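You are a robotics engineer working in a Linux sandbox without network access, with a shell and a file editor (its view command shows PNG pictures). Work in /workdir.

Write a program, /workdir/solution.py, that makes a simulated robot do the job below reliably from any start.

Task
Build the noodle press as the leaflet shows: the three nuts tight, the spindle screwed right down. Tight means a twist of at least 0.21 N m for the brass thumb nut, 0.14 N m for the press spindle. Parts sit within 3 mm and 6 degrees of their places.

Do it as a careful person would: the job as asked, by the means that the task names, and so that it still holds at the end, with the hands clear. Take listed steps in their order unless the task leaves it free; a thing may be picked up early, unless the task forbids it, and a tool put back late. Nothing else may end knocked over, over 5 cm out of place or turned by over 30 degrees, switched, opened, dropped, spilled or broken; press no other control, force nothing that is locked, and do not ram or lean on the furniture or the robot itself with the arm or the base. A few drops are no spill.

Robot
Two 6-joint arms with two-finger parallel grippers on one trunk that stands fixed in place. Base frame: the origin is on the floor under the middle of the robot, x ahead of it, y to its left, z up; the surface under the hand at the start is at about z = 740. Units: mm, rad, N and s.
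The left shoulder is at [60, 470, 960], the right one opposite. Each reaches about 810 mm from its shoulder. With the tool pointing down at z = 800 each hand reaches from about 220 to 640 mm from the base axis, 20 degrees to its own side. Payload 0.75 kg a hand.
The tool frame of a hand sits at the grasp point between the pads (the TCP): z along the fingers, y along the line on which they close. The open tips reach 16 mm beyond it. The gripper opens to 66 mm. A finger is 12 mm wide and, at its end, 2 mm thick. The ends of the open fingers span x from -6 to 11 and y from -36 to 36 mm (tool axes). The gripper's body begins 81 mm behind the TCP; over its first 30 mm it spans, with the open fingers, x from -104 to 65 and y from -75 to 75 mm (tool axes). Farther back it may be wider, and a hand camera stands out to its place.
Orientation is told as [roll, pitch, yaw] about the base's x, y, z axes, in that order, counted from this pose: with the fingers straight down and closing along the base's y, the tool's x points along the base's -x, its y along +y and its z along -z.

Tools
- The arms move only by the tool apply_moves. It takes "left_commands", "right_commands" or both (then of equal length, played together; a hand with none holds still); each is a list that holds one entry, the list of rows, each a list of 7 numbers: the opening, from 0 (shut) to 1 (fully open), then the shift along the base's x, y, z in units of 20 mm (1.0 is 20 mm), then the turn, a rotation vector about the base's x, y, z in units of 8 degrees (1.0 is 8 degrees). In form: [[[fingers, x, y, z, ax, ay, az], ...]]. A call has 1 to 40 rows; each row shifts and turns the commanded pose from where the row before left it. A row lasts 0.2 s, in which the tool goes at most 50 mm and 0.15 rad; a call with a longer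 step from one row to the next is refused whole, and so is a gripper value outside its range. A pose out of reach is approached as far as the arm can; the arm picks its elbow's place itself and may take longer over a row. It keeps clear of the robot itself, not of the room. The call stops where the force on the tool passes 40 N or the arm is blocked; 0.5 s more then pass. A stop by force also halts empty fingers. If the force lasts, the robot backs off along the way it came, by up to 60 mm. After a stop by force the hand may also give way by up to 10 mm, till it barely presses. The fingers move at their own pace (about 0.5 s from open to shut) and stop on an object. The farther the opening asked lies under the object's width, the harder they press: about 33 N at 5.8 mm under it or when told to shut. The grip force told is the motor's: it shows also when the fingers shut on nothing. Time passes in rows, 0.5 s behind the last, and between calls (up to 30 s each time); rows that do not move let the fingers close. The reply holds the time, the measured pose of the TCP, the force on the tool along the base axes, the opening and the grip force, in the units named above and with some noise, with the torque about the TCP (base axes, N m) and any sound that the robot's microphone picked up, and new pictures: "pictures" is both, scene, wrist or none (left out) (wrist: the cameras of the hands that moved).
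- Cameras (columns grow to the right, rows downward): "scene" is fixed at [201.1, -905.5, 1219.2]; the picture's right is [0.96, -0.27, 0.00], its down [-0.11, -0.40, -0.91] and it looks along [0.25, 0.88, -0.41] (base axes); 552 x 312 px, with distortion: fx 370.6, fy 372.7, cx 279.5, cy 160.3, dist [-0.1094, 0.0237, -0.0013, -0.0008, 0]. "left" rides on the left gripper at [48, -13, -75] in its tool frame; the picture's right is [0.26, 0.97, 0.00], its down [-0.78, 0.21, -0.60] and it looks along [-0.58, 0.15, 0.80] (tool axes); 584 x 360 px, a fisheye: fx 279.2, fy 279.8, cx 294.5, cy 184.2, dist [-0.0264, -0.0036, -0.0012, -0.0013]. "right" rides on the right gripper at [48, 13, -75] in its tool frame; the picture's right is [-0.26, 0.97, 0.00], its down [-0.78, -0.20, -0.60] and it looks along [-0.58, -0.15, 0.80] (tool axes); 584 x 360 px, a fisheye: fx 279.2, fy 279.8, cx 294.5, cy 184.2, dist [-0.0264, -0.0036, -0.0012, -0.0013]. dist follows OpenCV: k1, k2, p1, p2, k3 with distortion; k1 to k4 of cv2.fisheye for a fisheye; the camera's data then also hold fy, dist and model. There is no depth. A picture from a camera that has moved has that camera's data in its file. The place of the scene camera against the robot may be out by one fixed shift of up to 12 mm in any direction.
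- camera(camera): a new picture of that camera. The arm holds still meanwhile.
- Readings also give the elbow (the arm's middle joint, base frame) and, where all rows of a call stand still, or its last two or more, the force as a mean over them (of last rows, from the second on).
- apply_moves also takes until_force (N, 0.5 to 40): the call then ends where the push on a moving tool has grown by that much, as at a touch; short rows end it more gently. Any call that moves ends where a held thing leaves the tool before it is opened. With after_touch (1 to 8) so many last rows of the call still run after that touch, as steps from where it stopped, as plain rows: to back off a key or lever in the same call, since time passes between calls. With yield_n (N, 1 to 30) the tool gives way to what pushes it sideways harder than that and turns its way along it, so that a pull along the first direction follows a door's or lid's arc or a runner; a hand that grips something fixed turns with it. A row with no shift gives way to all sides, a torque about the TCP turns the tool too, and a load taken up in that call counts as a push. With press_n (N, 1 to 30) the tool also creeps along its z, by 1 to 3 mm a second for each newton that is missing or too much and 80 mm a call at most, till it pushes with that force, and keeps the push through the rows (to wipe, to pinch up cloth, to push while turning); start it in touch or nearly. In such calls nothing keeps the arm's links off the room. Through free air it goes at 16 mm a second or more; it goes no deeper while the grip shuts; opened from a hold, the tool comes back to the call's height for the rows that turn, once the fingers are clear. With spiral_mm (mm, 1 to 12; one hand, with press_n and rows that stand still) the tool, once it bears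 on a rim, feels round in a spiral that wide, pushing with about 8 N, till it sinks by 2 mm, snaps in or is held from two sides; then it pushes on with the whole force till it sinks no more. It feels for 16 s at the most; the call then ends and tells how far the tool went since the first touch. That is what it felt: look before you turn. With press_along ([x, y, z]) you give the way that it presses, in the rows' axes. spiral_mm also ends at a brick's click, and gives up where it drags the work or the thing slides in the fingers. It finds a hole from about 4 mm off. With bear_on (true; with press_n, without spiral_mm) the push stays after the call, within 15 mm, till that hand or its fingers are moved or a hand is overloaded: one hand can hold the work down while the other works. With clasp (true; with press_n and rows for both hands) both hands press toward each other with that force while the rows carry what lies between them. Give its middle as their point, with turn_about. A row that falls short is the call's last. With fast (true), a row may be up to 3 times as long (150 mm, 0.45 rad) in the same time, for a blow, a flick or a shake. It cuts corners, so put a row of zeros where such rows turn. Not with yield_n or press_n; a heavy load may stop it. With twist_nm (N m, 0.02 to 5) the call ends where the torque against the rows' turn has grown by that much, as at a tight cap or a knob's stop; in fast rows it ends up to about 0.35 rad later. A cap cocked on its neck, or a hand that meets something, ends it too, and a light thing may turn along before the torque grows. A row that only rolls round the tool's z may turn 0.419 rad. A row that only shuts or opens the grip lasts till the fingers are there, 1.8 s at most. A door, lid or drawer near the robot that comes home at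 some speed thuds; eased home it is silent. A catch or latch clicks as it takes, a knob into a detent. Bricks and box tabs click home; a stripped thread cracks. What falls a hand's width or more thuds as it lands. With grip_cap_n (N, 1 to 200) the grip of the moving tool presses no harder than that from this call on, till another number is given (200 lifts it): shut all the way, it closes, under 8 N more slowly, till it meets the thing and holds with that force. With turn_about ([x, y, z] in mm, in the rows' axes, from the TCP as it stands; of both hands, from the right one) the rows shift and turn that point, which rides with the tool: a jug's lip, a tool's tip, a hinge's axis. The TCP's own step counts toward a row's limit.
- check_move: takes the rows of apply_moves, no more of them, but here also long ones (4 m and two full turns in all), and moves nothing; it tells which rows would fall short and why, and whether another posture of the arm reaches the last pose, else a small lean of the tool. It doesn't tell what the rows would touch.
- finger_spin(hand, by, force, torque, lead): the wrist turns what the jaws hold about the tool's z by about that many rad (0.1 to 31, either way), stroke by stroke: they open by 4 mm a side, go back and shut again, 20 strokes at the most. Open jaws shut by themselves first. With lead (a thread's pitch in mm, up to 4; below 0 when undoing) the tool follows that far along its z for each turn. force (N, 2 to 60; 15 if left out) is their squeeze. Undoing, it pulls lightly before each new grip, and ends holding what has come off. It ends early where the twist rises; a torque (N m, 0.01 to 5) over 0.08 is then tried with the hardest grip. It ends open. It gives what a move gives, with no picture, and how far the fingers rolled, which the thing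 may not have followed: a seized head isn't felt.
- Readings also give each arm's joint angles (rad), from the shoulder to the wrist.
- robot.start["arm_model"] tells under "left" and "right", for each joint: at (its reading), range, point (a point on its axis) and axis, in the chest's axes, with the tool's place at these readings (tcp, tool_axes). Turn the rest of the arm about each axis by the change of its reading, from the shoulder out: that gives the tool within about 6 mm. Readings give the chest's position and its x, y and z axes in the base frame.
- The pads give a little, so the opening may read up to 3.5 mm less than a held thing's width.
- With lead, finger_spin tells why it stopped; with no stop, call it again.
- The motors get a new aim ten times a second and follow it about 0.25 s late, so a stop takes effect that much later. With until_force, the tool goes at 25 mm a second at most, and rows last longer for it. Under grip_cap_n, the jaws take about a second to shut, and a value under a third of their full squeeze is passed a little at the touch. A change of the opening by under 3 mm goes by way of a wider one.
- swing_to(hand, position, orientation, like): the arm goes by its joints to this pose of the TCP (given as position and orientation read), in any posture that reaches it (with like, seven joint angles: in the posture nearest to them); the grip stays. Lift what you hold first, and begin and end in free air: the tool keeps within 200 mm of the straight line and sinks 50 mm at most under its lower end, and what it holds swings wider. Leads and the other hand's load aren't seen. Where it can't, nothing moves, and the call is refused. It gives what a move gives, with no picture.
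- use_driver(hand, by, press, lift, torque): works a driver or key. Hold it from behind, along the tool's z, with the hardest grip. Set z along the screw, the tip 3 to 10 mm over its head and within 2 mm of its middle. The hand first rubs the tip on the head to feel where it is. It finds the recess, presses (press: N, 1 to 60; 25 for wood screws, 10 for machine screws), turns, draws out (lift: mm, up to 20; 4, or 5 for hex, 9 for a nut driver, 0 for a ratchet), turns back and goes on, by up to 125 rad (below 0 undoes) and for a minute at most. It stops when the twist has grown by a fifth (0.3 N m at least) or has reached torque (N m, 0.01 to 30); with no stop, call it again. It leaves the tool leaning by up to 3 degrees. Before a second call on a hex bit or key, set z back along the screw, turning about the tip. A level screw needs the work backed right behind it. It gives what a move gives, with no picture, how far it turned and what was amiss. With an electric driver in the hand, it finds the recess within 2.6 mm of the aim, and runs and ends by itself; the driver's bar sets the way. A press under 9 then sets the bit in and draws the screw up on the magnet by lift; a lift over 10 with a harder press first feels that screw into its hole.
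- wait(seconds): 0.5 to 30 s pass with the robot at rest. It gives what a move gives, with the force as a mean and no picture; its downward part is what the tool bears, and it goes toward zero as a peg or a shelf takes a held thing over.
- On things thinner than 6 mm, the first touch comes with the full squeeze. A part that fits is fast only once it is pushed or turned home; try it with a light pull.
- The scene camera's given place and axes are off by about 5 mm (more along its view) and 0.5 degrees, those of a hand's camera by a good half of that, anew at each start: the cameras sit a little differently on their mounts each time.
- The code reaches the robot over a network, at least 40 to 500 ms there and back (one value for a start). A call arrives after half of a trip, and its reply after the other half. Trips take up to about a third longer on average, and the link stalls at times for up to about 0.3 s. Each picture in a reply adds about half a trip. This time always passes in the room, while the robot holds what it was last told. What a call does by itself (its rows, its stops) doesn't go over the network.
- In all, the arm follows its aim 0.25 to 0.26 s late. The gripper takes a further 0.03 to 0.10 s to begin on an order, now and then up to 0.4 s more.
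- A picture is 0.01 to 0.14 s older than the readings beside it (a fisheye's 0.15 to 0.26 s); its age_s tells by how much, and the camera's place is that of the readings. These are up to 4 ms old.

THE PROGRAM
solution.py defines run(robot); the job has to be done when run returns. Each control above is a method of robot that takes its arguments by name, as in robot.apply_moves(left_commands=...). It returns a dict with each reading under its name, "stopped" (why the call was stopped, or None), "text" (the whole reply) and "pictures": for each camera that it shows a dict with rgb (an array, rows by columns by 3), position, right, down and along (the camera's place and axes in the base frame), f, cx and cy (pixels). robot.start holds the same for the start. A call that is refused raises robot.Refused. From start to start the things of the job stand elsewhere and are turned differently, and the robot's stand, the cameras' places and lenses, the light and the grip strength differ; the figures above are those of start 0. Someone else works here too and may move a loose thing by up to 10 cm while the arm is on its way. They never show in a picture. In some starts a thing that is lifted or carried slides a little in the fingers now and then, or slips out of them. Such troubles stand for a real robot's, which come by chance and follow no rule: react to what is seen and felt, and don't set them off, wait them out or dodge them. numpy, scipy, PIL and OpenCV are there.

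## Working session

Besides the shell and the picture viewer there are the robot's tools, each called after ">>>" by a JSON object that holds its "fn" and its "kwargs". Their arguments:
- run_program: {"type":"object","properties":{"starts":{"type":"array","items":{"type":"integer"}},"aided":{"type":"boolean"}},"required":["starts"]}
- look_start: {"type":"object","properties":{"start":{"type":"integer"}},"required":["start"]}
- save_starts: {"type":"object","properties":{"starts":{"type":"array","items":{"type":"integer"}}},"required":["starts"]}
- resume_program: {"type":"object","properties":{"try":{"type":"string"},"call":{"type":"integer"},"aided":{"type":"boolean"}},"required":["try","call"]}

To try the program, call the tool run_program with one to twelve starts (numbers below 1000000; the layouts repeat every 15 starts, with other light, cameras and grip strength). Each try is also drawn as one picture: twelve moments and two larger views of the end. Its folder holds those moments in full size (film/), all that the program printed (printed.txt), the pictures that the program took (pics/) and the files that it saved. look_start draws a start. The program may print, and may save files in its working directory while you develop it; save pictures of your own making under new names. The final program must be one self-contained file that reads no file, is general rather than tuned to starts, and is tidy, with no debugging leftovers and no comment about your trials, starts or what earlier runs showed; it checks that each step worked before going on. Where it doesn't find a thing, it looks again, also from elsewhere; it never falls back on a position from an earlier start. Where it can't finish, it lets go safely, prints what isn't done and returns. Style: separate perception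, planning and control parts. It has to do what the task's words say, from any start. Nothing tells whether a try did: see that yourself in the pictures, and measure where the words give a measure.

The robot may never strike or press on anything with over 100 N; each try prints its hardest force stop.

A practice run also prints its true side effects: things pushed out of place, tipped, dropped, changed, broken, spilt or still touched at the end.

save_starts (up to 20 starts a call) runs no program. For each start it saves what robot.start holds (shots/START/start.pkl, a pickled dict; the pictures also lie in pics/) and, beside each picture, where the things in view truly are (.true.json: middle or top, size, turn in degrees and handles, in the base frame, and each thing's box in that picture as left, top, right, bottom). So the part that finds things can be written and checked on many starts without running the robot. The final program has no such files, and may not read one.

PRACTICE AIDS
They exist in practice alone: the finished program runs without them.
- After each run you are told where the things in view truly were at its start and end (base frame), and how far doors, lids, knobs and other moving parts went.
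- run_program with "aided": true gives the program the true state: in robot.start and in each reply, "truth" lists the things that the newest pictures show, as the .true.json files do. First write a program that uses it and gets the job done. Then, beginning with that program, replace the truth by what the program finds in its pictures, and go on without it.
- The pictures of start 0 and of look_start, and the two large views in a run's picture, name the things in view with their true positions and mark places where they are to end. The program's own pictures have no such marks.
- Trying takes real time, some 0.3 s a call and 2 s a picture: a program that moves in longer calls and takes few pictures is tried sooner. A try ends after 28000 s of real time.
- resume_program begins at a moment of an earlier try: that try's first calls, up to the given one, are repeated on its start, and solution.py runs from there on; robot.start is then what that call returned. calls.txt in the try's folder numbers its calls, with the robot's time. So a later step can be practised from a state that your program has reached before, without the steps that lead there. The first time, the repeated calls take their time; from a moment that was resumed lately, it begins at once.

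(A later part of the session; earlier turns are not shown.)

View /tmp/sleeves028.png

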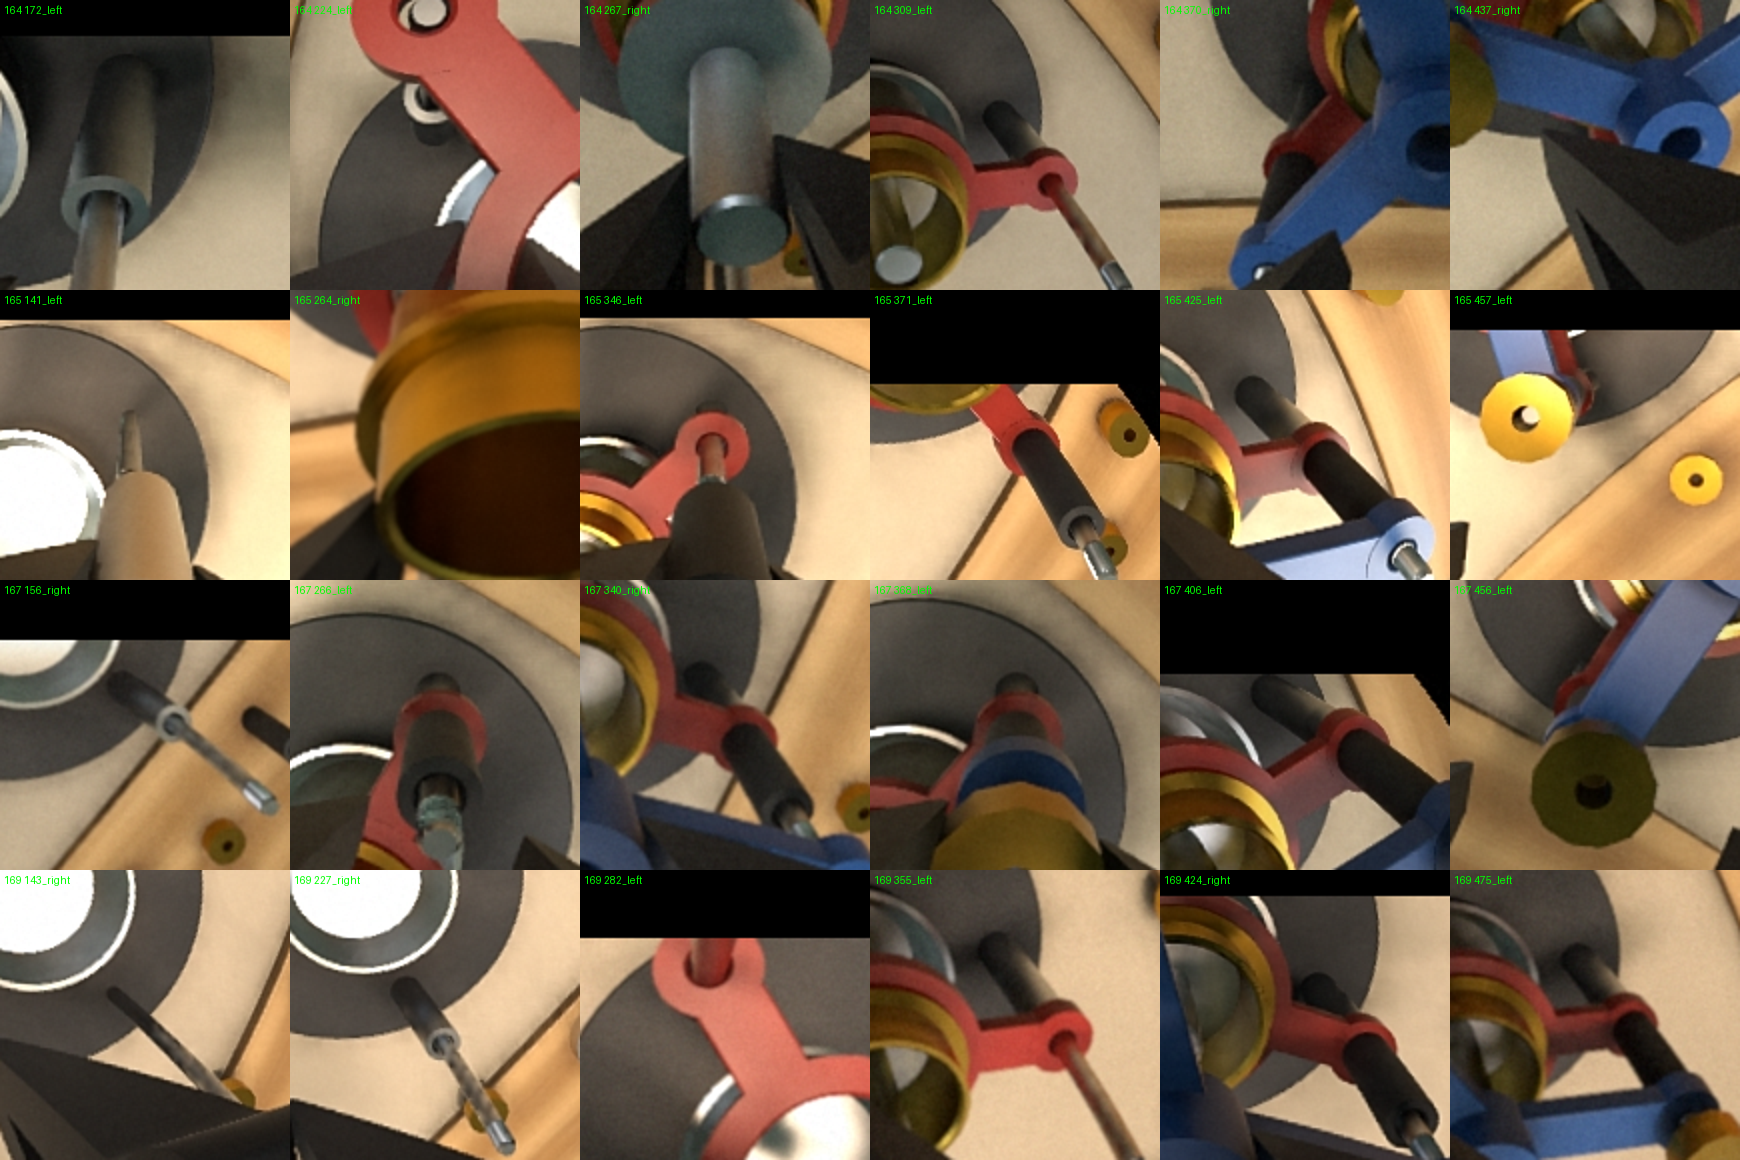

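View /tmp/ends028.png

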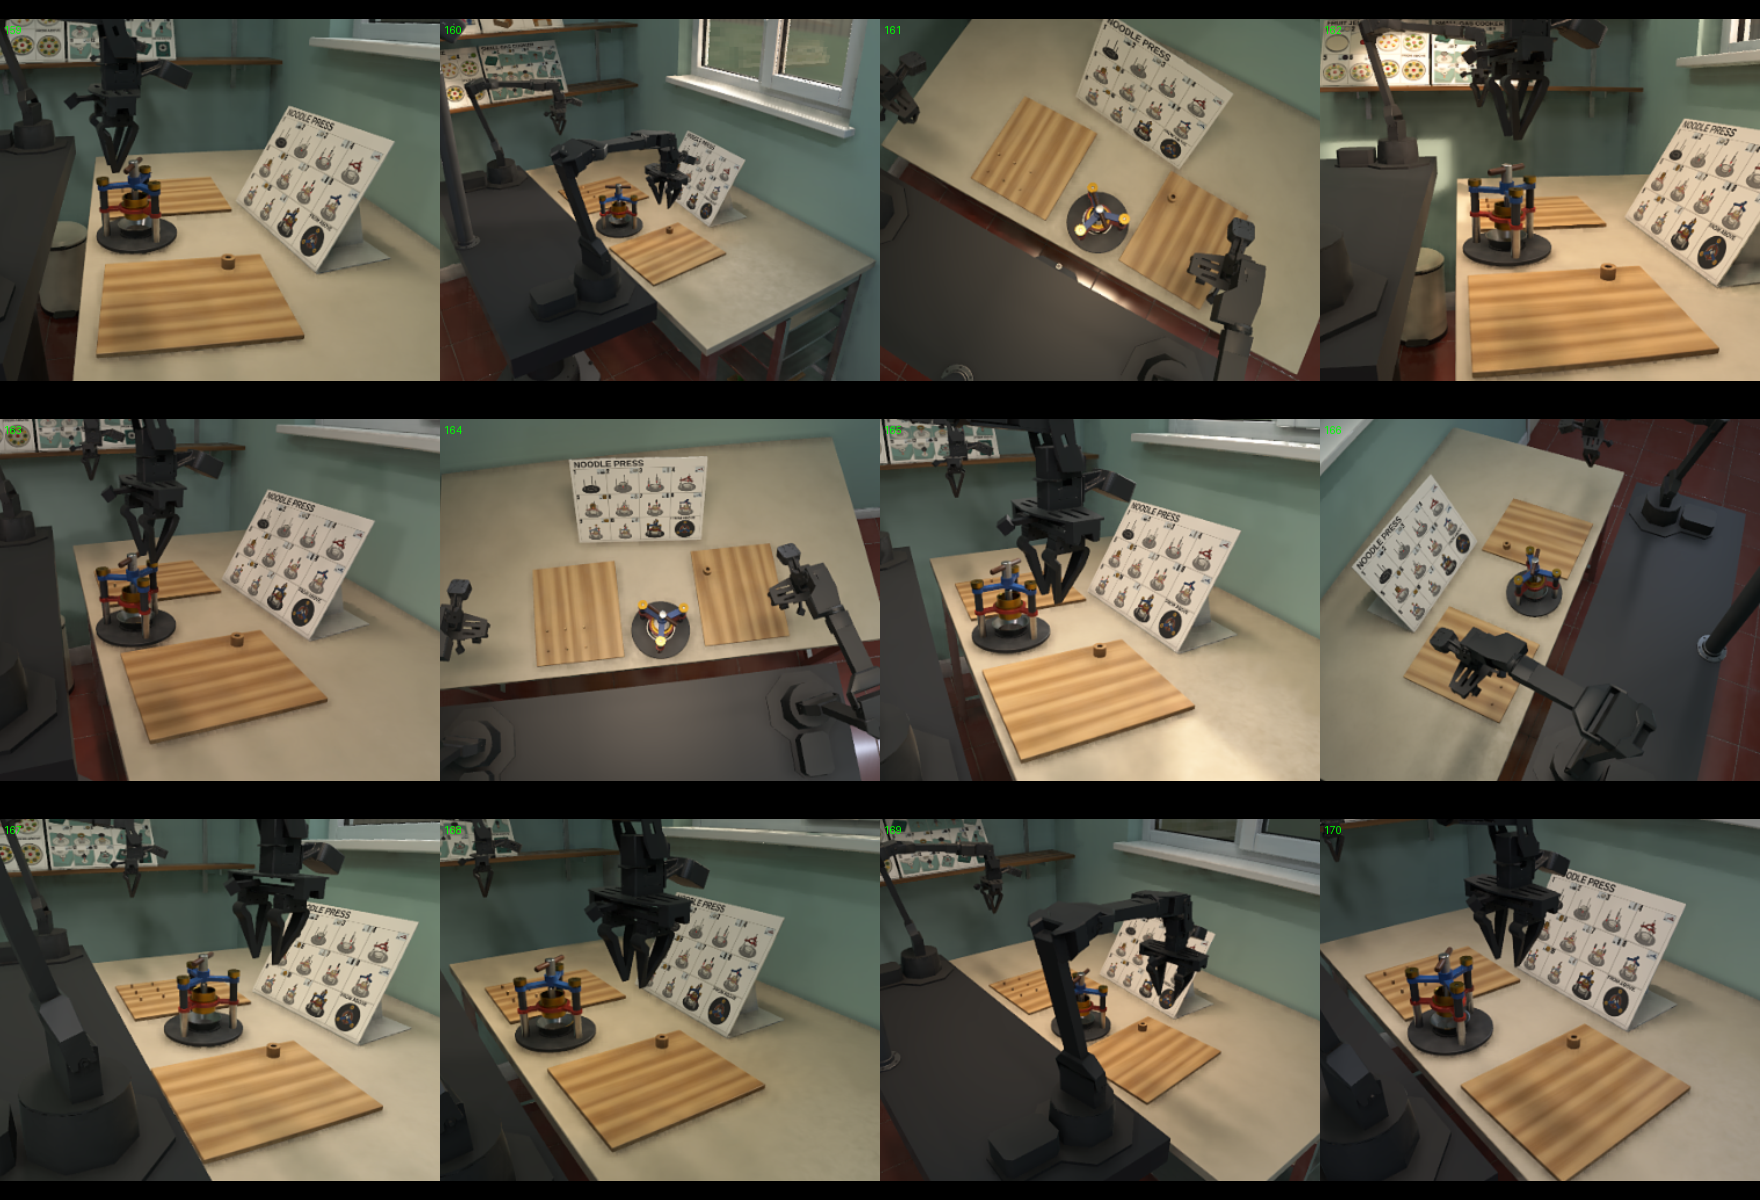

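```bash
cd /workdir; md5sum solution.py runs/028_start170/solution.py; grep -nE "open\(|pickle|truth|np\.(load|save)|imwrite|imread|TODO|DEBUG|trace\(" solution.py; grep -nE "^(import|from) " solution.py; grep -h Setback runs/028*/printed.txt | sed -E 's/the (left|right) arm was stopped in row [0-9]+ \([a-z ]+\): //' | sort | uniq -c; grep -l "left the tool" runs/028*/printed.txt | wc -l; grep -h "nut is home" runs/028*/printed.txt | awk '{print $9}' | sort | sed -n '1p;$p'; grep -h "spindle is home" runs/028*/printed.txt | awk '{print $8}' | sort | sed -n '1p;$p'
```

```text
2ead40844948316b2a1df276e5bebf0d  solution.py
2ead40844948316b2a1df276e5bebf0d  runs/028_start170/solution.py
3:import collections
4:import functools
5:import itertools
6:import math
8:import cv2
9:import numpy as np
10:from scipy.spatial import ConvexHull, cKDTree
11:from scipy.spatial.transform import Rotation
      2 Setback: the brass cup does not lie as it did
      1 Setback: the fingers missed the brass cup
      7 Setback: the held thing left the tool; the commanded pose is now the measured one
      1 Setback: the long steel sleeve does not lie as it did
      1 Setback: the red cup holder does not lie as it did
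      1 Setback: the short black sleeve does not sit in its place
4
0.32
0.39
0.32
0.66
```

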